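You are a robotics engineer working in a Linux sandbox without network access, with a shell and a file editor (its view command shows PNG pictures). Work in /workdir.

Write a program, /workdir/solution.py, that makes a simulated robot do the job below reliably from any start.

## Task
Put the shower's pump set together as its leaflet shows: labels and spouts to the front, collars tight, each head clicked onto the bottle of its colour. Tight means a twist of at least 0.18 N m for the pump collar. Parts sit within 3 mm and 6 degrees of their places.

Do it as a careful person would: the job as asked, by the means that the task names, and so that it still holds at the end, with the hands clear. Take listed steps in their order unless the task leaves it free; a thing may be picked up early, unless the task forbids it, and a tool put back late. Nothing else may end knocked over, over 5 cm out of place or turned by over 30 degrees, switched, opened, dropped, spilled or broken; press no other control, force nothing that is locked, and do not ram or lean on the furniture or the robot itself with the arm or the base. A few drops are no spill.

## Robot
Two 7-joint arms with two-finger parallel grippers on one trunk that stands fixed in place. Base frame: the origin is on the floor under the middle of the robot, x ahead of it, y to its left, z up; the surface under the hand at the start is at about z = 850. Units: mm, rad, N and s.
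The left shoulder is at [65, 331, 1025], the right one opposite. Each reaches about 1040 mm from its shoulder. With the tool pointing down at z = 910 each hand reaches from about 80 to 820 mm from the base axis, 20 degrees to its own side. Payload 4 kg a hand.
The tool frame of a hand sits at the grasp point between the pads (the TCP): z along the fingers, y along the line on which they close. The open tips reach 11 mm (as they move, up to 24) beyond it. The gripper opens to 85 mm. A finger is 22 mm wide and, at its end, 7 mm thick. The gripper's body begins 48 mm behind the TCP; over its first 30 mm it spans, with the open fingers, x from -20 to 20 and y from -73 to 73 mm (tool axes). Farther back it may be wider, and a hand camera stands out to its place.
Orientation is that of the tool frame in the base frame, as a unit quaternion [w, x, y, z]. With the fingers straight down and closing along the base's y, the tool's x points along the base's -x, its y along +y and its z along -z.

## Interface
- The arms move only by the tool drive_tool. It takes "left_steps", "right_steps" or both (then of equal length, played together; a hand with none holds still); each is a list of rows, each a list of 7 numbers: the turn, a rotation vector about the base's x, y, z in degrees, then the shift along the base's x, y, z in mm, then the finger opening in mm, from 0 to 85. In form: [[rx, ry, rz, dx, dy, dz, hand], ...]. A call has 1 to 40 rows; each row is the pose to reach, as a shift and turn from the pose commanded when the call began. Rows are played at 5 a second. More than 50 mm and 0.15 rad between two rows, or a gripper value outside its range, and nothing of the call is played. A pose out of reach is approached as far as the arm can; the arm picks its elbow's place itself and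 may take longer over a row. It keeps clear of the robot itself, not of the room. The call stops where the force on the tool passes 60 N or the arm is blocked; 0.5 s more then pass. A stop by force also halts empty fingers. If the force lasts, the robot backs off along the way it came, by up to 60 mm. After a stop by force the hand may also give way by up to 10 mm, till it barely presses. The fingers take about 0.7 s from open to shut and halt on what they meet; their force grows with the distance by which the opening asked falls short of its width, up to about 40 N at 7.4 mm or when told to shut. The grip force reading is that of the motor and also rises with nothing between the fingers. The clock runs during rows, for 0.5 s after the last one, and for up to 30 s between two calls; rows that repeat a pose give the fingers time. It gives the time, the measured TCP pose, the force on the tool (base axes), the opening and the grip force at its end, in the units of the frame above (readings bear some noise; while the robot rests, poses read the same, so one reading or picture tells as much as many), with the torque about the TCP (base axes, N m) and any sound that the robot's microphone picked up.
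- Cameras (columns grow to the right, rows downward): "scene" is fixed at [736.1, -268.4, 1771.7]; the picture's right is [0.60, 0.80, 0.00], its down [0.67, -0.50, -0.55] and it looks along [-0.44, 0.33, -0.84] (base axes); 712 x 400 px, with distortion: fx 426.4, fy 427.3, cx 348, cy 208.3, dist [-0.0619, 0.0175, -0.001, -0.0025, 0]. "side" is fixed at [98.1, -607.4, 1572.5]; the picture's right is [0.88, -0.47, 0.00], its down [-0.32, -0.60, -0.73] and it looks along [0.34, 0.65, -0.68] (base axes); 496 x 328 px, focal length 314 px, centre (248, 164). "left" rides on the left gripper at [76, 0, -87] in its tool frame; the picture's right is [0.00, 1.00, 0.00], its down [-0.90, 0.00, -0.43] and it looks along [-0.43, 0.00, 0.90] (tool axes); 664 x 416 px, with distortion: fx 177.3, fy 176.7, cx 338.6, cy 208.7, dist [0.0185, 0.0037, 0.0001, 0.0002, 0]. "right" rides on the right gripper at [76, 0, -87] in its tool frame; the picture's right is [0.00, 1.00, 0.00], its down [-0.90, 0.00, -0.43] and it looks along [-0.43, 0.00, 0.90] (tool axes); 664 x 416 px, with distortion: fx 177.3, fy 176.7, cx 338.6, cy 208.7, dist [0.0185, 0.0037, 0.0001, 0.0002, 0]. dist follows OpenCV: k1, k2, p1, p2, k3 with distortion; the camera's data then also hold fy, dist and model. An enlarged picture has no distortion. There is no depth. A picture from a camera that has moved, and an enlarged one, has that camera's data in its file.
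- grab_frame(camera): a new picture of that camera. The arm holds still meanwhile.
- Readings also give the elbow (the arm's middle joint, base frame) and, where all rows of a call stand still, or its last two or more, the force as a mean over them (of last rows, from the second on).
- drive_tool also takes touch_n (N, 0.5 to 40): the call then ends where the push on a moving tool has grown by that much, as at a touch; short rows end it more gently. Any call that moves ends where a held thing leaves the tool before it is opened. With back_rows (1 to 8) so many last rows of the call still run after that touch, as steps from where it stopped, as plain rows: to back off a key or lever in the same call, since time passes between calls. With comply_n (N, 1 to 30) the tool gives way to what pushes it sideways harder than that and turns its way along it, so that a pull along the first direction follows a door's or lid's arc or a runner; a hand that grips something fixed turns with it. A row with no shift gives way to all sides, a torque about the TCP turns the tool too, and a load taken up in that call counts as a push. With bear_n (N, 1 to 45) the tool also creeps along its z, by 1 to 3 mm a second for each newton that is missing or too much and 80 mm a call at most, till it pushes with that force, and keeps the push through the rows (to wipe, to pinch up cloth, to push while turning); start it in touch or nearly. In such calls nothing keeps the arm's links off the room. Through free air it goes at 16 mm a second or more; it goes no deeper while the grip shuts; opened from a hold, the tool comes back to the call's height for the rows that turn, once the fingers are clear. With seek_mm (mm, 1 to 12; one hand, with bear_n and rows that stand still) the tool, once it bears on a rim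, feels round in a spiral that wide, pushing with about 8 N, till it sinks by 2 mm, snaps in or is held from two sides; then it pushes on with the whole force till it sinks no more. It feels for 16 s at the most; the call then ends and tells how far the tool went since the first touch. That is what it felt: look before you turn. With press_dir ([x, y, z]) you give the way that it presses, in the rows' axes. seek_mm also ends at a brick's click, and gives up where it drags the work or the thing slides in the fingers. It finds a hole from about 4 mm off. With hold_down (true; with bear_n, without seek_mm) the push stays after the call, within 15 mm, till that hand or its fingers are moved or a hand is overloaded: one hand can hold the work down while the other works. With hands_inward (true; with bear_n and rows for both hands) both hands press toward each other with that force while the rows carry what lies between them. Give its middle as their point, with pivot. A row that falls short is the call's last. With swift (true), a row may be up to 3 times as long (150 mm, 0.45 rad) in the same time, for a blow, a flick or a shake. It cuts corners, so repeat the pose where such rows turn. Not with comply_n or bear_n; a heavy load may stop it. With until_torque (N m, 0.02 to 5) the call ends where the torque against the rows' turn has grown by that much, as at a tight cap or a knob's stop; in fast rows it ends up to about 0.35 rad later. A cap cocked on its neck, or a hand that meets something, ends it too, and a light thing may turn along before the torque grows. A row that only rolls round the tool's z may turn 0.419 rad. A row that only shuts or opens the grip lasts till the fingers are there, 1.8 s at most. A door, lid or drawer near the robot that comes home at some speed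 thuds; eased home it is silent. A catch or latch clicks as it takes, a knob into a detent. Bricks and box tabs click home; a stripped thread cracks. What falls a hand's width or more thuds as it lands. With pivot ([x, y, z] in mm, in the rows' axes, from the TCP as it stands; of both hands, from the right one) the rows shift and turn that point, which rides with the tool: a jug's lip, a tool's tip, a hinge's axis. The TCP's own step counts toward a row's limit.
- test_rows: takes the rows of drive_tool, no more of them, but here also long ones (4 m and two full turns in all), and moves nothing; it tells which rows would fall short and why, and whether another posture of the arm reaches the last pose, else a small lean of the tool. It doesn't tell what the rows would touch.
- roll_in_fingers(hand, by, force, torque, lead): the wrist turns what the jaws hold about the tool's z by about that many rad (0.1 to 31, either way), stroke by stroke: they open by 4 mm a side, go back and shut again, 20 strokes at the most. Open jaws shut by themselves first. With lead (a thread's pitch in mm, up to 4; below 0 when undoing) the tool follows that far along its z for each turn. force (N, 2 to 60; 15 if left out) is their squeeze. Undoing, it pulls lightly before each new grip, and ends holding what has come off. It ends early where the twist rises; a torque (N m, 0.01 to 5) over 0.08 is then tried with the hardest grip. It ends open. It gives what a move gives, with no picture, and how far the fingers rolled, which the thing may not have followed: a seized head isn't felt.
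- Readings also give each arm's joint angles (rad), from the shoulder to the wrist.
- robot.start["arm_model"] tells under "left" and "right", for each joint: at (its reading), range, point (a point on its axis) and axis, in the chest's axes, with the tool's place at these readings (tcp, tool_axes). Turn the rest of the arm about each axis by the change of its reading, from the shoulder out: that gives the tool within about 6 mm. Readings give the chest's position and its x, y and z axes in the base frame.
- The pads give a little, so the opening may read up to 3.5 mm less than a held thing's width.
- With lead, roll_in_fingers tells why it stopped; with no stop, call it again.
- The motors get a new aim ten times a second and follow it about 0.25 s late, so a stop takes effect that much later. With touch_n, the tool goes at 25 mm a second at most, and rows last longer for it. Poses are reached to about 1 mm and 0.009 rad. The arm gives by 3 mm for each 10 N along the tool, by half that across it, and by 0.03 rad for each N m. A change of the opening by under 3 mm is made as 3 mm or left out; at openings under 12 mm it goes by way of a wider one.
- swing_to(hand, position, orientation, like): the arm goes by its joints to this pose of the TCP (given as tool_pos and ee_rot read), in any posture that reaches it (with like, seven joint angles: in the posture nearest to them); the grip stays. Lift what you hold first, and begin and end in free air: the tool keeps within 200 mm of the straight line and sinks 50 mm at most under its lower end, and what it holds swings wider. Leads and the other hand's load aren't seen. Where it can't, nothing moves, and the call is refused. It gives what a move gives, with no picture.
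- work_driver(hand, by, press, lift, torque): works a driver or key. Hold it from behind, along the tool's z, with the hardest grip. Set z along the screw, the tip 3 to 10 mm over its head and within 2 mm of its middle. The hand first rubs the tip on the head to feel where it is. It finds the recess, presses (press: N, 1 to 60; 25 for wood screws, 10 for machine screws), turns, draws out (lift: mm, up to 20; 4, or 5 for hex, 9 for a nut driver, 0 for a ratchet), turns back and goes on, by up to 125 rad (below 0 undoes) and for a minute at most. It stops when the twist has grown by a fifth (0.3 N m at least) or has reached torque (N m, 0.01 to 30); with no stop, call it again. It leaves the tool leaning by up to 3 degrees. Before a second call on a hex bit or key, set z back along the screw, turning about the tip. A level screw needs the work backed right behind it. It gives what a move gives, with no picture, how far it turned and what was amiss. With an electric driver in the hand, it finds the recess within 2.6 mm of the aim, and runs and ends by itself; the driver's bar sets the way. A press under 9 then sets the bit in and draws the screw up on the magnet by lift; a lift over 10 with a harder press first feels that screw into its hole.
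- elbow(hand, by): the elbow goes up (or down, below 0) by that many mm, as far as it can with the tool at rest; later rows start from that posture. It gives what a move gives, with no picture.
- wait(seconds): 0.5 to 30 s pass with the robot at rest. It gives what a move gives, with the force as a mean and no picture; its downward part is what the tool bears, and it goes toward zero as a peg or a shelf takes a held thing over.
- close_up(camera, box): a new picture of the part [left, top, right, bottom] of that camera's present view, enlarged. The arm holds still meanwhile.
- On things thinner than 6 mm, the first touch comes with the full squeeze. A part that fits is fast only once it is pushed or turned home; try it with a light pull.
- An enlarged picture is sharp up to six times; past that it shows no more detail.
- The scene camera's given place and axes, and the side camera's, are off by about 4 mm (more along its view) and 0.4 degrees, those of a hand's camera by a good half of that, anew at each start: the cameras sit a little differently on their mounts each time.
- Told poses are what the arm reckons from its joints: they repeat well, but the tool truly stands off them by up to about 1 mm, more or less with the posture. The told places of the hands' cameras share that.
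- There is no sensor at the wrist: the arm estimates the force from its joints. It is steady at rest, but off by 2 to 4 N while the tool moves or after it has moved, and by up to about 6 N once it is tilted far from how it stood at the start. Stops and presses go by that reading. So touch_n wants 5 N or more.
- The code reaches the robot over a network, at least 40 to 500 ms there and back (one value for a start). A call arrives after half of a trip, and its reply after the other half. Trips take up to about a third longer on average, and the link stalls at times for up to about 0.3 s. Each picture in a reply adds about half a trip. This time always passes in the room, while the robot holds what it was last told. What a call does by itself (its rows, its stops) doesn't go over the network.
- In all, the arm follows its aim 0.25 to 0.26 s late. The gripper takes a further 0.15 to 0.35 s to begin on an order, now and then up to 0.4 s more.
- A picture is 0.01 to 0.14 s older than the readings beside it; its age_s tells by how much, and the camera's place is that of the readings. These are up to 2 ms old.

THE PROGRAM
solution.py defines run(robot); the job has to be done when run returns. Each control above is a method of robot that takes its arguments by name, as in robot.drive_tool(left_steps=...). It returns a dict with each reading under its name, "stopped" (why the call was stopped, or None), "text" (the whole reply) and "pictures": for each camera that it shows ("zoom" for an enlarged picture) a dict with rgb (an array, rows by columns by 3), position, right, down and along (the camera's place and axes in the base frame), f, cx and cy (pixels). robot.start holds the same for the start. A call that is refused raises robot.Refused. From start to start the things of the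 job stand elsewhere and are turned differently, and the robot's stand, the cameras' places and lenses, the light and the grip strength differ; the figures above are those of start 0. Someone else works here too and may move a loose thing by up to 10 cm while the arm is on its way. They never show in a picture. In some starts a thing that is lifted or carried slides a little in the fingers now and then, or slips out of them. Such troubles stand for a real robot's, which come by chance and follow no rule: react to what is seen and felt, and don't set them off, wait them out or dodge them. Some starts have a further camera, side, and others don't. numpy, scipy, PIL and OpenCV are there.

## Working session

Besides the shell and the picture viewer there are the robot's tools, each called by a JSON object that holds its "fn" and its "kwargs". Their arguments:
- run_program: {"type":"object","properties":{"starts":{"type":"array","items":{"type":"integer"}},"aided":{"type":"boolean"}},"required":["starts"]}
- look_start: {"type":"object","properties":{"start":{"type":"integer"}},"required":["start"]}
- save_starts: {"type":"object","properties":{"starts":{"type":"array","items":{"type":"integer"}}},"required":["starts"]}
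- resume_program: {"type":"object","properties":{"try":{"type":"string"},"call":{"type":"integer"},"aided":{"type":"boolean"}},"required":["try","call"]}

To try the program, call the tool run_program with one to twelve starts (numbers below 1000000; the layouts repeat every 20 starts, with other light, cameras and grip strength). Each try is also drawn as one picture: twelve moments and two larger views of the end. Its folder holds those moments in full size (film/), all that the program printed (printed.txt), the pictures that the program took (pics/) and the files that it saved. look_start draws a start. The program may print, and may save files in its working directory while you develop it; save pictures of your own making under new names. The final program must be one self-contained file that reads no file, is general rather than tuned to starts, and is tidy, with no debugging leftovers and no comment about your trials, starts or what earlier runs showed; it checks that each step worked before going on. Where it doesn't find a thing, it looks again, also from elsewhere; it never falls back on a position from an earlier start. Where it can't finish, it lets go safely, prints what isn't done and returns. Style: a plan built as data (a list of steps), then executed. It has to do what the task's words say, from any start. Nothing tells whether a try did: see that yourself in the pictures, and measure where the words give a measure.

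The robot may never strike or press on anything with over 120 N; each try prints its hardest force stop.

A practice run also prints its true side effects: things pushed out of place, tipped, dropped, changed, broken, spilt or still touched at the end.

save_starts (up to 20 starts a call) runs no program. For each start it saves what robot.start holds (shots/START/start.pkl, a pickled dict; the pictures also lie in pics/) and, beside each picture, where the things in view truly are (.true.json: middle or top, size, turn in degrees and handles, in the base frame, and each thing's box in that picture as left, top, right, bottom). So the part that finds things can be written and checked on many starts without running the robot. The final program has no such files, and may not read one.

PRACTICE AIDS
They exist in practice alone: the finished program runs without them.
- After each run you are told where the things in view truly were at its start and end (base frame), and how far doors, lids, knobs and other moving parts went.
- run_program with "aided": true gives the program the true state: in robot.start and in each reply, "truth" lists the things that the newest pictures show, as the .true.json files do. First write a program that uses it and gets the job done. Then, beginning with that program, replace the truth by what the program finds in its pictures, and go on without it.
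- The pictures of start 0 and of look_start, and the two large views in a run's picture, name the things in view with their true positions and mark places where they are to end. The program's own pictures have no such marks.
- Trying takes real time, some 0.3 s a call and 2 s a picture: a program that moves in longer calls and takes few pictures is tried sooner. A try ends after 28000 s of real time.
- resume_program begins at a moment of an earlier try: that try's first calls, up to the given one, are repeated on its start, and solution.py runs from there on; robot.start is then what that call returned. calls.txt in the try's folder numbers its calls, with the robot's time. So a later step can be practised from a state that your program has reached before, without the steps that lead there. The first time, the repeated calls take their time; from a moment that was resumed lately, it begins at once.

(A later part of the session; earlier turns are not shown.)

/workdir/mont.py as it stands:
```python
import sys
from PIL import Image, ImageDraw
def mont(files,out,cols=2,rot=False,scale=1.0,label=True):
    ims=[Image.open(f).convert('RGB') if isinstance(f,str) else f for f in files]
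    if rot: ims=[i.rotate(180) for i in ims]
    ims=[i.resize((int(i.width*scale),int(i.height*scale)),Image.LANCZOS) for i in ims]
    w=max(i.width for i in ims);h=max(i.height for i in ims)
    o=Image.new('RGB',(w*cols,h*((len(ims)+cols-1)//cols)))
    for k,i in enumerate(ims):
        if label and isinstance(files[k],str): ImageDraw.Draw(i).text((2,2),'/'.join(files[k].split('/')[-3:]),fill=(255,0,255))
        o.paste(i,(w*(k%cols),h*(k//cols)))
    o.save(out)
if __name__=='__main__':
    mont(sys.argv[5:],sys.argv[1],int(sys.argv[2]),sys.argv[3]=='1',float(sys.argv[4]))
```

View /workdir/v/a.png

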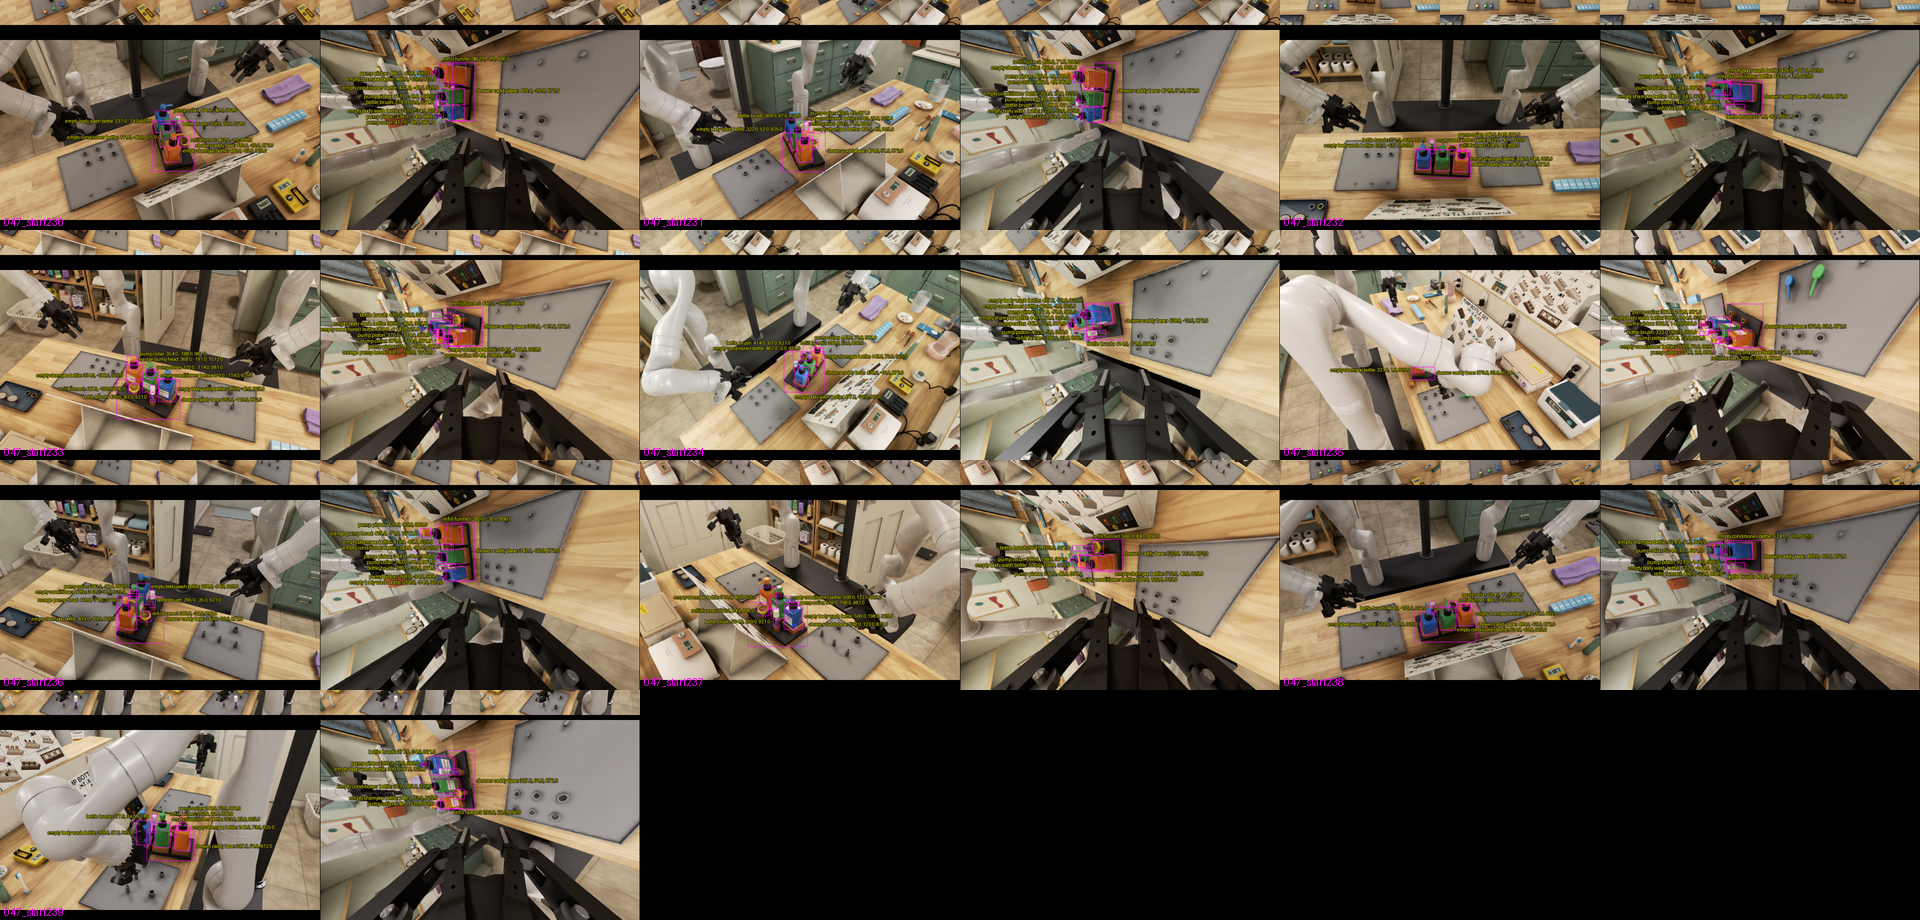

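View /workdir/runs/047_start235/film.png

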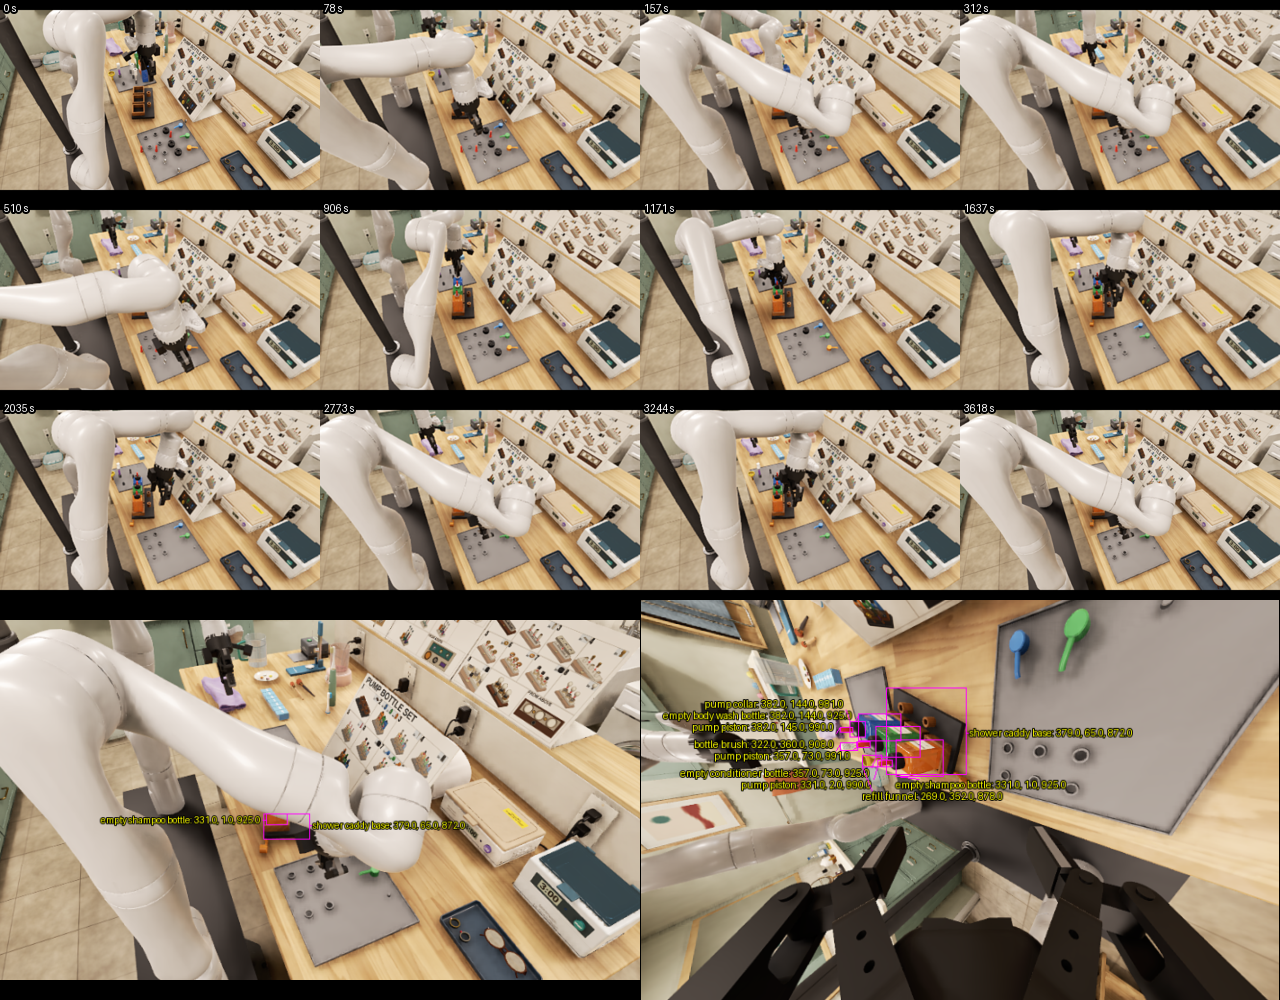

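```bash
cd /workdir; ls runs/047_start235/film; awk '$2>1400 && $2<1900' runs/047_start235/calls.txt | awk '{printf "%s:%s:%s ", $1,$2,$4}' | cut -c1-5000; echo; cat src/50_survey.py
```

```text
00_0s.png
01_78s.png
02_157s.png
03_312s.png
04_510s.png
05_906s.png
06_1171s.png
07_1637s.png
08_2035s.png
09_2773s.png
10_3244s.png
11_3618s.png
567:1412.1:drive_tool 568:1412.3:close_up 569:1412.7:close_up 570:1414.8:drive_tool 571:1416.0:drive_tool 572:1416.2:close_up 573:1416.6:close_up 574:1417.9:drive_tool 575:1419.9:drive_tool 576:1420.2:close_up 577:1420.6:close_up 578:1435.0:drive_tool 579:1436.2:drive_tool 580:1436.5:close_up 581:1436.9:close_up 582:1438.2:drive_tool 583:1440.2:drive_tool 584:1440.5:close_up 585:1440.8:close_up 586:1442.9:drive_tool 587:1444.1:drive_tool 588:1444.3:close_up 589:1444.7:close_up 590:1464.6:drive_tool 591:1467.7:drive_tool 592:1467.9:close_up 593:1468.3:close_up 594:1470.3:drive_tool 595:1471.5:drive_tool 596:1471.8:close_up 597:1472.2:close_up 598:1473.4:drive_tool 599:1475.4:drive_tool 600:1475.7:close_up 601:1476.1:close_up 602:1494.0:drive_tool 603:1495.2:drive_tool 604:1495.4:close_up 605:1497.3:drive_tool 606:1497.5:close_up 607:1499.7:drive_tool 608:1500.9:drive_tool 609:1501.1:close_up 610:1502.4:drive_tool 611:1504.4:drive_tool 612:1505.5:drive_tool 613:1505.8:close_up 614:1520.8:drive_tool 615:1522.0:drive_tool 616:1524.5:drive_tool 617:1525.7:drive_tool 618:1525.9:close_up 619:1526.3:close_up 620:1527.6:drive_tool 621:1529.6:drive_tool 622:1529.8:close_up 623:1530.2:close_up 624:1531.5:drive_tool 625:1533.5:drive_tool 626:1534.6:drive_tool 627:1535.1:close_up 628:1535.5:close_up 629:1550.4:drive_tool 630:1553.2:drive_tool 631:1553.4:close_up 632:1553.8:close_up 633:1556.0:drive_tool 634:1557.2:drive_tool 635:1557.5:close_up 636:1557.8:close_up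 637:1559.1:drive_tool 638:1561.1:drive_tool 639:1561.3:close_up 640:1561.7:close_up 641:1573.9:drive_tool 642:1575.1:drive_tool 643:1575.4:close_up 644:1579.7:drive_tool 645:1581.9:drive_tool 646:1584.2:drive_tool 647:1584.4:close_up 648:1584.9:close_up 649:1587.0:drive_tool 650:1588.1:drive_tool 651:1588.4:close_up 652:1588.8:close_up 653:1590.9:drive_tool 654:1591.1:close_up 655:1591.5:close_up 656:1606.1:drive_tool 657:1609.2:drive_tool 658:1609.5:close_up 659:1609.8:close_up 660:1612.0:drive_tool 661:1613.1:drive_tool 662:1613.4:close_up 663:1613.8:close_up 664:1615.1:drive_tool 665:1617.0:drive_tool 666:1617.3:close_up 667:1617.7:close_up 668:1637.2:drive_tool 669:1637.5:close_up 670:1637.9:close_up 671:1640.0:drive_tool 672:1641.1:drive_tool 673:1641.5:close_up 674:1641.8:close_up 675:1643.1:drive_tool 676:1645.4:drive_tool 677:1645.7:close_up 678:1646.1:close_up 679:1656.3:drive_tool 680:1660.5:swing_to 681:1661.7:drive_tool 682:1663.2:drive_tool 683:1663.5:close_up 684:1668.2:drive_tool 685:1669.4:drive_tool 686:1669.7:close_up 687:1675.9:drive_tool 688:1677.1:drive_tool 689:1677.4:close_up 690:1677.7:close_up 691:1679.0:drive_tool 692:1681.0:drive_tool 693:1681.4:close_up 694:1681.8:close_up 695:1683.9:drive_tool 696:1685.0:drive_tool 697:1685.3:close_up 698:1685.7:close_up 699:1703.0:drive_tool 700:1706.1:drive_tool 701:1706.3:close_up 702:1706.7:close_up 703:1708.8:drive_tool 704:1709.9:drive_tool 705:1710.2:close_up 706:1710.6:close_up 707:1711.9:drive_tool 708:1713.9:drive_tool 709:1714.2:close_up 710:1714.5:close_up 711:1731.9:drive_tool 712:1734.5:drive_tool 713:1735.7:drive_tool 714:1735.9:close_up 715:1736.4:close_up 716:1737.6:drive_tool 717:1739.6:drive_tool 718:1739.9:close_up 719:1740.2:close_up 720:1741.6:drive_tool 721:1743.5:drive_tool 722:1744.7:drive_tool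 723:1745.0:close_up 724:1745.4:close_up 725:1760.6:drive_tool 726:1763.3:drive_tool 727:1763.6:close_up 728:1764.0:close_up 729:1766.1:drive_tool 730:1767.2:drive_tool 731:1767.6:close_up 732:1768.0:close_up 733:1769.3:drive_tool 734:1771.2:drive_tool 735:1771.5:close_up 736:1771.9:close_up 737:1784.2:drive_tool 738:1785.4:drive_tool 739:1785.7:close_up 740:1790.2:drive_tool 741:1792.3:drive_tool 742:1794.7:drive_tool 743:1794.9:close_up 744:1795.3:close_up 745:1797.4:drive_tool 746:1798.6:drive_tool 747:1798.8:close_up 748:1799.2:close_up 749:1801.3:drive_tool 750:1801.6:close_up 751:1802.0:close_up 752:1816.8:drive_tool 753:1819.8:drive_tool 754:1820.0:close_up 755:1820.4:close_up 756:1822.5:drive_tool 757:1823.8:drive_tool 758:1824.0:close_up 759:1824.4:close_up 760:1825.8:drive_tool 761:1827.7:drive_tool 762:1828.0:close_up 763:1828.4:close_up 764:1846.7:drive_tool 765:1846.9:close_up 766:1847.3:close_up 767:1849.4:drive_tool 768:1850.6:drive_tool 769:1851.0:close_up 770:1851.4:close_up 771:1852.7:drive_tool 772:1854.8:drive_tool 773:1855.1:close_up 774:1855.5:close_up 775:1867.1:drive_tool 776:1872.9:swing_to 777:1874.0:drive_tool 778:1875.8:drive_tool 779:1876.1:close_up 780:1876.5:close_up 781:1877.8:drive_tool 782:1879.8:drive_tool 783:1880.1:close_up 784:1880.5:close_up 785:1882.5:drive_tool 786:1883.7:drive_tool 787:1884.0:close_up 788:1884.4:close_up 

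# ---------------------------------------------------------------------------
# Looking over the bench.
# ---------------------------------------------------------------------------

HIGH = NOMINAL_TABLE + 300
MOST_LEAN = 40.0
SEARCH_RANGE = np.array([200, 280])


def retry(what, attempts):
    """Makes one attempt after the other until one works."""
    for attempt in attempts:
        try:
            return attempt()
        except Trouble as trouble:
            print(f"Could not yet {what}: {trouble}.")
    raise Trouble(f"Could not {what}")


class Scout:
    """Moves the hand cameras about to find things."""

    def __init__(self, arms, bench):
        self.arms, self.bench = arms, bench

    def other(self, arm):
        return self.arms["right" if arm.side == "left" else "left"]

    def take_turn(self, arm, *places):
        """Takes the other arm to its own side, clear of this one and of the places, to watch the caddy."""
        other, (x, y) = self.other(arm), self.bench.caddy.pose[:2, 3]
        out = max(other.sign * y + 320, *(other.sign * place[1] + 240 for place in (arm.aim[:3, 3], *places)))
        post = other.eased(tool_pose((x - 50, other.sign * out, self.bench.table + 230), 0, (arm.sign * 40, 0, 0)))
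        if norm(other.aim - post) > 20:
            other.travel(post, self.bench.table + 230)

    def overview(self, x):
        for arm in self.arms.values():
            arm.climb(HIGH)
        for arm in sorted(self.arms.values(), key=lambda arm: arm.sign * arm.aim[1, 3]):
            arm.move(tool_pose((x, arm.sign * 220, HIGH + 50), 0), grip=85)
        views = []
        for arm in self.arms.values():
            views += [arm.look((x + 20, arm.sign * y, NOMINAL_TABLE), 760) for y in (60, 380)]
            balance(arm.camera, views[-2:], grid(span(x - 140, x + 100, 10), span(-550, 550, 10), [NOMINAL_TABLE]))
        return views

    def calibrate(self, arm):
        """Looks at the caddy and the fingers from three sides; gives the table's height."""
        caddy = self.bench.caddy
        natural = heading(caddy.middle - arm.shoulder)
        views, finger_views = [], []
        for azimuth, height in ((-110, 210), (110, 210), (0, 280)):
            goal = tool_pose((*caddy.middle[:2], NOMINAL_TABLE + height), natural + azimuth)
            arm.travel(arm.eased(goal), NOMINAL_TABLE + 210, grip=40)
            views.append(arm.look(caddy.middle, 420))
            finger_views.append(arm.look(carry(arm.pose, (0, 0, 16)), 88))
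        pose, share, finger_share = calibrate(arm.camera, finger_views, views, CADDY, caddy.pose)
        print("calibrated", arm.side, pose[:3, 3], share, finger_share, arm.camera.mount[:3, 3])  # DEV
        if min(share, finger_share) < 0.7:
            raise Trouble(f"the {arm.side} camera could not be measured against the caddy")
        caddy.pose = pose
        return pose[2, 3]

    def find_fixtures(self, x):
        bench, views = self.bench, self.overview(x)
        bench.find_fixture(bench.caddy, views, (220, -350), (700, 350))
        heights, views_ahead = [], []
        for arm in self.arms.values():
            self.take_turn(arm)
            heights.append(self.calibrate(arm))
            ahead = bench.caddy.middle + (250, 0, 0)
            self.view_from(arm, bench.caddy.middle + (90, arm.sign * 100, 400), ahead)
            views_ahead.append(arm.look(ahead, 1500))
        bench.table = bench.caddy.pose[2, 3] = np.mean(heights)
        for arm, height in zip(self.arms.values(), heights):
            arm.camera.mount = shift(z=height - bench.table) @ arm.camera.mount
        x, y = bench.caddy.pose[:2, 3]
        bench.find_fixture(bench.trays["left"], views, (220, y + 100), (700, y + 600))
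        bench.find_fixture(bench.trays["right"], views, (220, y - 600), (700, y - 100))
        back = max(tray.pose[0, 3] for tray in bench.trays.values()) + 135
        bench.find_fixture(bench.leaflet, views_ahead, (back, y - 400), (back + 250, y + 400))
        dbg("leaflet", [(view, LEAFLET, bench.leaflet.pose) for view in views_ahead])  # DEV

    def view_from(self, arm, eye, point):
        """Takes the camera to the eye's place, or as near as it gets, and has it face the point."""
        home = np.array([arm.shoulder[0] + 400, arm.shoulder[1], eye[2]])
        for place in np.linspace(eye, home, 20):
            lean = np.clip(np.degrees(np.arctan2(point[0] - place[0], place[2] - point[2])) + 4, -12, 25)
            pose = tool_pose((0, 0, 0), 0, (0, -lean, 0))
            pose = shift(*(place - (pose @ arm.camera.mount)[:3, 3])) @ pose
            if arm.reaches(pose):
                break
        self.take_turn(arm, pose[:3, 3])
        with contextlib.suppress(Trouble):
            arm.travel(pose, self.bench.table + 220, grip=85)

    def scan(self, arm, centre, tall, beyond=1):
        """Pictures of the table round the centre from three places, two of them beyond it (1) or before it (-1)."""
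        height, width = (380, 480) if tall else (310, 340)
        centre, views = np.array([*centre[:2], self.bench.table]), []
        for x, y in ((0.3, -0.33), (-0.08, 0), (0.3, 0.33))[:: arm.sign]:
            self.view_from(arm, centre + (beyond * x * width, y * width, height), centre)
            views += [arm.look(centre + (dx, 0.6 * y * width, 20), width) for dx in (-80, 90)]
        return views

    def survey(self):
        """Finds the caddy, the trays and the leaflet, and then the parts on and round the trays."""
        bench = self.bench
        retry("look over the bench", [functools.partial(self.find_fixtures, x) for x in (400, 470, 340, 420)])
        for side, parts in bench.kits.items():
            centre = bench.trays[side].middle
            views = self.scan(self.arms[side], centre, side == "left")
            area = centre[:2] - SEARCH_RANGE, centre[:2] + SEARCH_RANGE
            for name in dict.fromkeys(part.name for part in parts):
                bench.find_parts([part for part in parts if part.name == name], views, area)
            for part in parts:
                self.find_front(self.arms[side], part, views)

    def nearest_arm(self, point):
        return self.arms["left" if point[1] > self.bench.caddy.pose[1, 3] else "right"]

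    def examine(self, part, place):
        """Looks closely for the part at a place, from above and from sides on which nothing hides it."""
        bench, arm, views = self.bench, self.nearest_arm(place), []
        above = np.array([*place[:2], max(bench.table + 310, place[2] + 250)])
        eyes = [above + 120 * turn(z=angle)[:3, 0] for angle in range(0, 360, 30)]
        eyes = [eye for eye in eyes if not any(shape.hides(pose, place[None], eye) for shape, pose in bench.bodies())]
        for eye in [above, *eyes[:: 1 + len(eyes) // 4]]:
            self.view_from(arm, eye, place)
            views.append(arm.look(place, 4 * part.shape.reach))
        checkpoint(arm.robot, self, part, place, len(views), name="ex")  # DEV
        for merit, pose in bench.sightings(part, views, place, part.shape.reach + 15)[:1]:
            print("EXAM", part.name, fmt(pose), round(merit, 2))  # DEV
            if merit > 0.7:
                bench.note_found(part, pose)
        self.find_front(arm, part, views)

    def search(self, part):
        """Looks for a part where it was last seen, then all over the bench."""
        bench = self.bench
        tall = part in bench.kits["left"]
        own, far = (bench.trays[side].middle for side in ("left", "right")[:: 1 if tall else -1])
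        likely = [centre for centre in (part.last_seen, bench.caddy.middle) if centre is not None]
        scans = list(itertools.product(likely, (1, -1)))
        scans.insert(len(likely) - 1, (own + (-70, 0, 0), 1))
        for centre, beyond in [*scans, (own + (0, np.sign(own[1] - far[1]) * 150, 0), 1), (far, 1)]:
            views = self.scan(self.nearest_arm(centre), centre, tall, beyond)
            checkpoint(self.arms["left"].robot, self, part, centre, name="se")  # DEV
            sightings = bench.sightings(part, views, centre, SEARCH_RANGE)
            places = [(merit, carry(pose, part.shape.middle)) for merit, pose in sightings]
            for _ in range(2):
                merit, place = max(places, key=lambda seen: seen[0] - part.doubt(seen[1]), default=(0, centre))
                if merit - part.doubt(place) < 0.5:
                    break
                print("SEEN", part.name, place, round(merit, 2))  # DEV
                self.examine(part, place)
                if part.pose is not None:
                    print("FOUND", part.name, fmt(part.pose))  # DEV
                    return
                part.misses.append(place)
                places = [seen for seen in places if norm(seen[1] - place) > 20]
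        raise Trouble(f"the {part.name} was not found")

    def find_front(self, arm, part, views):
        """Finds a standing bottle's label, looking at its sides if need be; without one it is not found."""
        if part.kind != "bottle" or part.pose is None or lean_of(part.pose) > MOST_LEAN:
            return
        if self.bench.find_label(part, views):
            return
        centre = part.pose[:3, 3]
        sides = [(part.pose @ turn(z=angle))[:3, 0] for angle in range(0, 360, 90)]
        for outward in sorted(sides, key=lambda side: side[0]):
            self.view_from(arm, centre + 150 * outward + 330 * UP, centre)
            if self.bench.find_label(part, [arm.look(part.middle, 200)]):
                return
        part.lose(part.pose)

    def follow_caddy(self, parts):
        """Finds the caddy anew, and with it the parts that sit in it."""
        caddy, centre = self.bench.caddy, self.bench.caddy.middle
        riders = [(part, inv(caddy.pose) @ part.pose) for part in parts]
        views = self.scan(self.nearest_arm(centre), centre, True)
        self.bench.find_fixture(caddy, views, centre[:2] - 130, centre[:2] + 130, riders)
        for part, place in riders:
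            part.pose = caddy.pose @ place
```

```bash
cd /workdir; cat src/35_things.py
```

```text
# ---------------------------------------------------------------------------
# The things on the bench, and what is known of them.
# ---------------------------------------------------------------------------

LEDGES = (3, 16, 42, 116)


class Trouble(Exception):
    """Something did not work out; the step is looked at anew and tried again."""


@dataclass(eq=False)
class Thing:
    """A thing, the marks (tint, weight, points) that it is known by, and its pose while that is known."""

    name: str
    shape: Shape
    marks: list
    yaws: range = range(1)
    pose: np.ndarray = None
    home: np.ndarray = None
    last_seen: np.ndarray = None
    fumbles: list = field(default_factory=list)
    misses: list = field(default_factory=list)

    def lose(self, pose):
        self.pose, self.last_seen = None, carry(pose, self.shape.middle)

    def doubt(self, place):
        """How much less a sighting counts at a place that has been examined in vain before."""
        return 0.1 * sum(norm(place - miss) < 12 for miss in self.misses)

    @property
    def kind(self):
        return self.name.split()[-1]

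    @property
    def tints(self):
        return {tint for tint, weight, _ in self.marks if weight > 0}

    @property
    def least_support(self):
        """How much of its outline has to show in a clear close-up; coils and bristles have vague ones."""
        return 0.45 if self.kind in ("spring", "brush") else 0.6

    @property
    def round(self):
        return len(self.yaws) == 1

    @property
    def middle(self):
        return carry(self.pose, self.shape.middle)

    @property
    def height(self):
        return 2 * self.shape.middle[2]


def hoops(*heights_and_radii, x=0.0, y=0.0):
    return np.vstack([ring(z, r, x, y, 8.0)[:, :3] for z, r in heights_and_radii])


def border(x, y, z, half_x, half_y):
    return rectangle(x, y, z, half_x, half_y, 16.0)[:, :3]


def plain(tint, inside, outside, contrast=0.6):
    return [(tint, 1.0, inside), (tint, -contrast, outside)]


def new_caddy():
    plate = np.vstack([border(0, 0, 16, 113, 53), grid(span(-100, 100, 20), (-48, -18), [16])])
    floors = np.vstack([border(x, y, 16, 8, 8) for x, y in POCKETS.values()])
    rims = [border(x, y, 42, 30, 30) for x, y in POCKETS.values()]
    rims += [hoops((42, 8), x=x, y=y) for x, y in (FUNNEL_SOCKET, BRUSH_SOCKET)]
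    weighted = [(0.6, plate), (0.4, floors), (-0.6, np.vstack(rims)), (-0.5, border(0, 0, 8, 132, 72))]
    return Thing("caddy", CADDY, [("black", *mark) for mark in weighted], range(0, 360, 5))


def new_tray(shape):
    inside = np.vstack([border(0, 0, 5, 117, 122), border(0, 0, 5, 70, 70)])
    return Thing("tray", shape, plain("grey", inside, border(0, 0, 0, 133, 138), 1.0), range(-21, 22, 3))


def new_leaflet():
    inside = grid([0], span(-200, 200, 20), (8, 16))
    outside = np.vstack([grid([0], span(-200, 200, 50), [-12]), grid([0], (-224, 224), (6, 12, 18, 24))])
    marks = plain("paper", carry(LEAFLET_LEAN, inside), carry(LEAFLET_LEAN, outside), 1.0)
    return Thing("leaflet", LEAFLET, marks, range(-21, 22, 3))


def new_bottle(colour):
    marks = plain(colour, grid((-22, 22), (-22, 22), (8, 80, 96)), grid((-31, 0, 31), (-31, 0, 31), [96]))
    return Thing(f"{colour} bottle", BOTTLE, marks, range(0, 90, 6))


def new_barrel():
    marks = plain("white", hoops((110, 9.5), (108, 10), (80, 7)), hoops((110, 17)))
    return Thing("barrel", BARREL, marks + [("purple", -1.0, hoops((40, 2), (54, 2)))])


def new_spring():
    return Thing("spring", SPRING, plain("wire", hoops((3, 5), (12, 5), (21, 5)), hoops((3, 11), (21, 11))))


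def new_piston():
    inside, outside = hoops((4, 4.5), (16, 2), (28, 2), (42, 2.5)), hoops((4, 10), (42, 8))
    return Thing("piston", PISTON, plain("red", inside, outside))


def new_collar():
    inside = hoops((2, 14), (14, 14), (18, 9), (20, 2))
    return Thing("collar", COLLAR, plain("black", inside, hoops((14, 21), (14, 25))))


def new_head(colour):
    tint = "amber" if colour == "orange" else colour
    body = plain(tint, hoops((16, 8), (16, 4)), hoops((16, 15), (16, 19)))
    spout = plain(tint, grid([0], span(-30, -14, 2), [12]), grid((-7, 7), span(-30, -18, 4), [12]))
    marks = [(tint, weight / 2, points) for _, weight, points in body + spout]
    return Thing(f"{colour} head", HEAD, marks, range(0, 360, 5))


def new_funnel():
    return Thing("funnel", FUNNEL, plain("yellow", hoops((54, 19), (48, 17), (36, 9)), hoops((54, 26))))


def new_brush():
    bristles = plain("white", hoops((104, 8), (88, 8), (72, 8)), hoops((104, 15)))
    return Thing("brush", BRUSH, bristles + [("purple", 0.5, hoops((40, 3), (54, 3)))])


class Bench:
    """The table's height and all things that have been found on it."""

    def __init__(self):
        self.table = NOMINAL_TABLE
        self.caddy, self.leaflet = new_caddy(), new_leaflet()
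        self.trays = {"left": new_tray(TALL_PARTS_TRAY), "right": new_tray(SMALL_PARTS_TRAY)}
        tall = [*map(new_bottle, POCKETS), new_brush(), new_funnel(), *(new_barrel() for _ in POCKETS)]
        small = [*map(new_head, POCKETS), *(new() for new in (new_collar, new_piston, new_spring) for _ in POCKETS)]
        self.kits = {"right": small, "left": tall}
        self.parts = tall + small

    def known(self, *but):
        things = [self.caddy, self.leaflet, *self.trays.values(), *self.parts]
        return [thing for thing in things if thing.pose is not None and thing not in but]

    def untouched(self):
        return [part for part in self.parts if part.pose is not None and part.pose is part.home]

    def bodies(self, *but):
        return [(thing.shape, thing.pose) for thing in self.known(*but)]

    def floor(self, point):
        """The height of the table, the tray or the caddy under the point."""
        for base, height in [(self.caddy, CADDY_FLOOR), *((tray, TRAY_FLOOR) for tray in self.trays.values())]:
            if base.pose is not None and all(abs(carry(inv(base.pose), point)[:2]) < base.shape.half[:2]):
                return self.table + height
        return self.table

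    def top(self):
        """The height of the tallest part, or of one that may stand somewhere unseen."""
        tops = [carry(part.pose, part.shape.skin)[:, 2].max() for part in self.known() if part in self.parts]
        return max([self.table + 120, *tops])

    def find_fixture(self, thing, views, low, high, riders=()):
        """Finds the caddy, a tray or the leaflet within a rectangle; riders are pairs of a part and its pose on it."""
        rests = [shift(z=self.table) @ turn(z=yaw) for yaw in thing.yaws]
        marks, fits = list(thing.marks), []
        for part, place in riders[: len(POCKETS)]:
            marks += [(tint, weight / 2, carry(place, points)) for tint, weight, points in part.marks]
        for _, pose in tint_peaks(views, marks, rests, low, high, 4.0, 8):
            others = [(part.shape, pose @ place) for part, place in riders]
            fits.append(align(views, thing.shape, pose, 15, (3, 3, 0, 0, 0, 2), others, (8, 5, 3)))
            if fits[-1][1] > 0.6:
                break
        pose, share = max(fits, key=lambda found: found[1])
        print("fixture", thing.name, fmt(pose), round(share, 2), len(fits))  # DEV
        if share < 0.3:
            raise Trouble(f"the {thing.name} was not found")
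        thing.pose = pose

    def standing(self, thing, views, area, count):
        """Pairs of a support and a pose at which the views show such a thing standing, the clearest first."""
        rests = [shift(z=self.table + 3) @ turn(z=yaw) for yaw in thing.yaws]
        spread, found = (1, 1, 0.1, 0.3, 0.3, 0 if thing.round else 5), []
        for score, pose in tint_peaks(views, thing.marks, rests, *area, 2.0, count):
            if score > 0.25:
                pose[2, 3] = self.floor(pose[:3, 3])
                pose, share = align(views, thing.shape, pose, 4, spread)
                found.append((score * share, share, pose))
        return [sighting[1:] for sighting in sorted(found, key=lambda sighting: -sighting[0])]

    def evidence(self, thing, view, centre):
        """For each pixel, whether it speaks for the thing (1), against it (-1) or shows something else (0)."""

        def disc(width):
            return cv2.getStructuringElement(cv2.MORPH_ELLIPSE, 2 * [int(width * view.scale(centre)) | 1])

        tinted = np.max([view.tint(tint) for tint in thing.tints], 0)
        if thing.kind in ("spring", "brush"):
            tinted = cv2.morphologyEx(tinted, cv2.MORPH_CLOSE, disc(9))
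        wide = cv2.morphologyEx(tinted, cv2.MORPH_OPEN, np.ones_like(disc(4 * np.median(thing.shape.half))))
        weights = (2 * tinted - 1) * (wide < 0.5)
        for other in self.known(thing, self.caddy, *self.trays.values()):
            covered = view.silhouette(other.shape, other.pose) > 0
            alike = other is self.leaflet or tinted[covered].sum() > 0.4 * covered.sum()
            weights[covered] = 0 if alike else weights[covered].clip(0)
        return weights * (1 - view.silhouette(view.hand, view.tool))

    def fallen(self, thing, views, evidence, area):
        """Pairs of a support and a pose at which the views show such a thing, whichever way up and on whatever."""
        shape, others, firsts, further = thing.shape, self.bodies(thing), [], []
        for lean in (0, 90, 180) if thing.round else (0, 90, 180, 270):
            rest = shift(z=-carry(turn(y=lean), shape.skin)[:, 2].min()) @ turn(y=lean)
            yaws = range(0, 360, 360 if thing.round and lean != 90 else 12)
            rests = [shift(z=self.table + ledge) @ turn(z=yaw) @ rest for ledge in LEDGES for yaw in yaws]
            marks = plain("own", *shape.footprint(rest), 0.4)
            marks = [(tint, weight, carry(inv(rest), points)) for tint, weight, points in marks]
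            peaks = tint_peaks(views, marks, rests, *area, 3.0, 3, {"own": evidence})
            firsts, further = firsts + peaks[:1], further + peaks[1:]
        level, free = (2, 2, 0, 0, 0, 4), (2, 2, 2, 4, 4, 4)
        for _, rough in firsts + sorted(further, key=lambda peak: -peak[0])[:3]:
            filled = fill_silhouettes(views, evidence, shape, rough)
            flipped = fill_silhouettes(views, evidence, shape, upended(shape, filled))
            flat = shift(z=self.floor(rough[:3, 3]) - carry(rough, shape.skin)[:, 2].min()) @ rough
            starts = [(flat, level), (upended(shape, flat), level), (rough, free)]
            for start, spread in [*starts, (filled, free), (flipped, free)]:
                pose, share = align(views, shape, start, 3 + shape.reach / 10, spread, others, (8, 6, 4, 3))
                skin = carry(pose, shape.skin)
                height = skin[:, 2].min() - self.floor(skin[skin[:, 2].argmin()])
                share -= 0.04 * (spread == free)
                if abs(height) < 3:
                    yield share, shift(z=-height) @ pose
                elif height > 0 and abs(self.gaps(skin, thing).min()) < 5:
                    yield share, pose

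    def is_free(self, thing, pose, *but):
        middle, others = carry(pose, [thing.shape.middle]), self.known(thing, *but)
        return all(other.shape.gap(other.pose, middle, 5)[0] > 3 for other in others if other in self.parts)

    def find_parts(self, things, views, area):
        """Looks for things that are alike and stand upright."""
        missing = list(things)
        for share, pose in self.standing(things[0], views, area, len(things) + 3):
            if missing and share > 0.42 and self.is_free(missing[0], pose):
                missing[0].pose = missing[0].home = pose
                missing.pop(0)

    def sightings(self, thing, views, centre, reach):
        """Pairs of a merit and a pose at which the views show a thing that may lie any way, the best first."""
        area, found = (centre[:2] - reach, centre[:2] + reach), []
        evidence = [self.evidence(thing, view, centre) for view in views]
        loose = [part for part in self.untouched() if not part.tints & thing.tints]
        for share, pose in [*self.standing(thing, views, area, 6), *self.fallen(thing, views, evidence, area)]:
            if thing.kind == "spring" and lean_of(pose) > 90:
                pose = upended(thing.shape, pose)
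            if self.is_free(thing, pose, *loose):
                skin = carry(pose, thing.shape.skin)
                sunk = max(0, -2 - self.gaps(skin, thing, *loose).min())
                framed = sum(view.frames(view.project(skin)).mean() for view in views)
                merit = share + 0.5 * np.divide(*coverage(views, evidence, thing.shape, pose)) - sunk / 20
                found.append((merit * min(1.0, framed / 1.5), pose))
        return sorted(found, key=lambda sighting: -sighting[0])

    def note_found(self, thing, pose):
        """Takes the pose as the thing's; a part that stood in that place has been knocked away."""
        for part in self.untouched():
            if part.shape.gap(part.pose, carry(pose, thing.shape.skin), 3).min() < -2:
                part.lose(part.pose)
        thing.pose = pose

    def find_label(self, bottle, views):
        """Turns the bottle's pose so that its front is the side that shows the label, if one does."""
        label, scores = grid(span(-18, 18, 4), [-26.2], span(35, 67, 4)), np.zeros(4)
        poses = [bottle.pose @ turn(z=90 * side) for side in range(4)]
        for view in views:
            white = view.tint("white")
            for side, pose in enumerate(poses):
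                points = carry(pose, label)
                shown = view.frames(view.project(points)) & (unit(points - view.eye) @ pose[:3, 1] > 0.12)
                for shape, place in [(view.hand, view.tool), *self.bodies(bottle)]:
                    shown[shown] = ~shape.hides(place, points[shown], view.eye, 1.5)
                share = sample(white, view.project(points[shown])).sum() / max(shown.sum(), 0.6 * len(label))
                scores[side] = max(scores[side], share)
        bottle.pose = poses[scores.argmax()]
        print("label", bottle.name, scores)  # DEV
        return scores.max() > max(0.5, np.sort(scores)[-2] + 0.3)

    def crowding(self, part, point):
        """The share of the floor round the point that things other than the part take up; what is near counts most."""
        patch = hoops(*((0, radius) for radius in span(5, part.shape.reach + 50, 4)))
        taken = self.gaps(patch + (*point[:2], self.floor(point) + 3), part) < 2
        return np.average(taken, weights=norm(patch, axis=1) ** -1.5)

    def gaps(self, points, *but, limit=6.0):
        """How near each point comes to the table or to any known thing, up to a limit."""
        low, high = points.min(0) - limit, points.max(0) + limit
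        near = [t for t in self.known(*but) if norm(t.middle - np.clip(t.middle, low, high)) < t.shape.reach]
        over_table = np.minimum(points[:, 2] - self.table, limit)
        return np.min([over_table, *(thing.shape.gap(thing.pose, points, limit) for thing in near)], 0)
```

```bash
cd /workdir; rm -f v/*.png; P=runs/047_start235/pics; ls $P | grep png | awk -F_ '$1>=545 && $1<=680' | tr '\n' ' '; sed -n 540,568p runs/047_start235/calls.txt | tr '\n' ';'; python mont.py v/a.png 6 0 0.48 $(ls $P/*.png | awk -F/ '{split($NF,a,"_"); if (a[1]>=558 && a[1]<=680) print}' | head -54)
```

```text
545_zoom.png 546_zoom.png 548_zoom.png 549_zoom.png 555_zoom.png 556_zoom.png 565_zoom.png 566_zoom.png 571_zoom.png 577_zoom.png 578_zoom.png 581_zoom.png 582_zoom.png 588_zoom.png 589_zoom.png 598_zoom.png 599_zoom.png 604_zoom.png 613_zoom.png 614_zoom.png 618_zoom.png 619_zoom.png 622_zoom.png 623_zoom.png 625_zoom.png 626_zoom.png 629_zoom.png 630_zoom.png 633_zoom.png 634_zoom.png 637_zoom.png 638_zoom.png 641_zoom.png 642_zoom.png 645_zoom.png 646_zoom.png 650_zoom.png 651_zoom.png 654_zoom.png 655_zoom.png 658_zoom.png 659_zoom.png 662_zoom.png 664_zoom.png 667_zoom.png 671_zoom.png 676_zoom.png 677_zoom.png 680_zoom.png 540 1354.3 s roll_in_fingers;541 1355.6 s drive_tool;542 1355.8 s close_up;543 1356.2 s close_up;544 1358.2 s drive_tool;545 1361.7 s drive_tool;546 1363.5 s drive_tool;547 1366.2 s drive_tool;548 1366.5 s close_up;549 1369.5 s drive_tool;550 1371.3 s drive_tool;551 1373.3 s drive_tool;552 1375.5 s drive_tool;553 1377.9 s drive_tool;554 1379.3 s drive_tool;555 1380.5 s drive_tool;556 1382.8 s drive_tool;557 1383.1 s close_up;558 1383.5 s close_up;559 1385.6 s drive_tool;560 1386.8 s drive_tool;561 1387.0 s close_up;562 1387.4 s close_up;563 1388.7 s drive_tool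;564 1390.7 s drive_tool;565 1391.0 s close_up;566 1391.4 s close_up;567 1412.1 s drive_tool;568 1412.3 s close_up;
```

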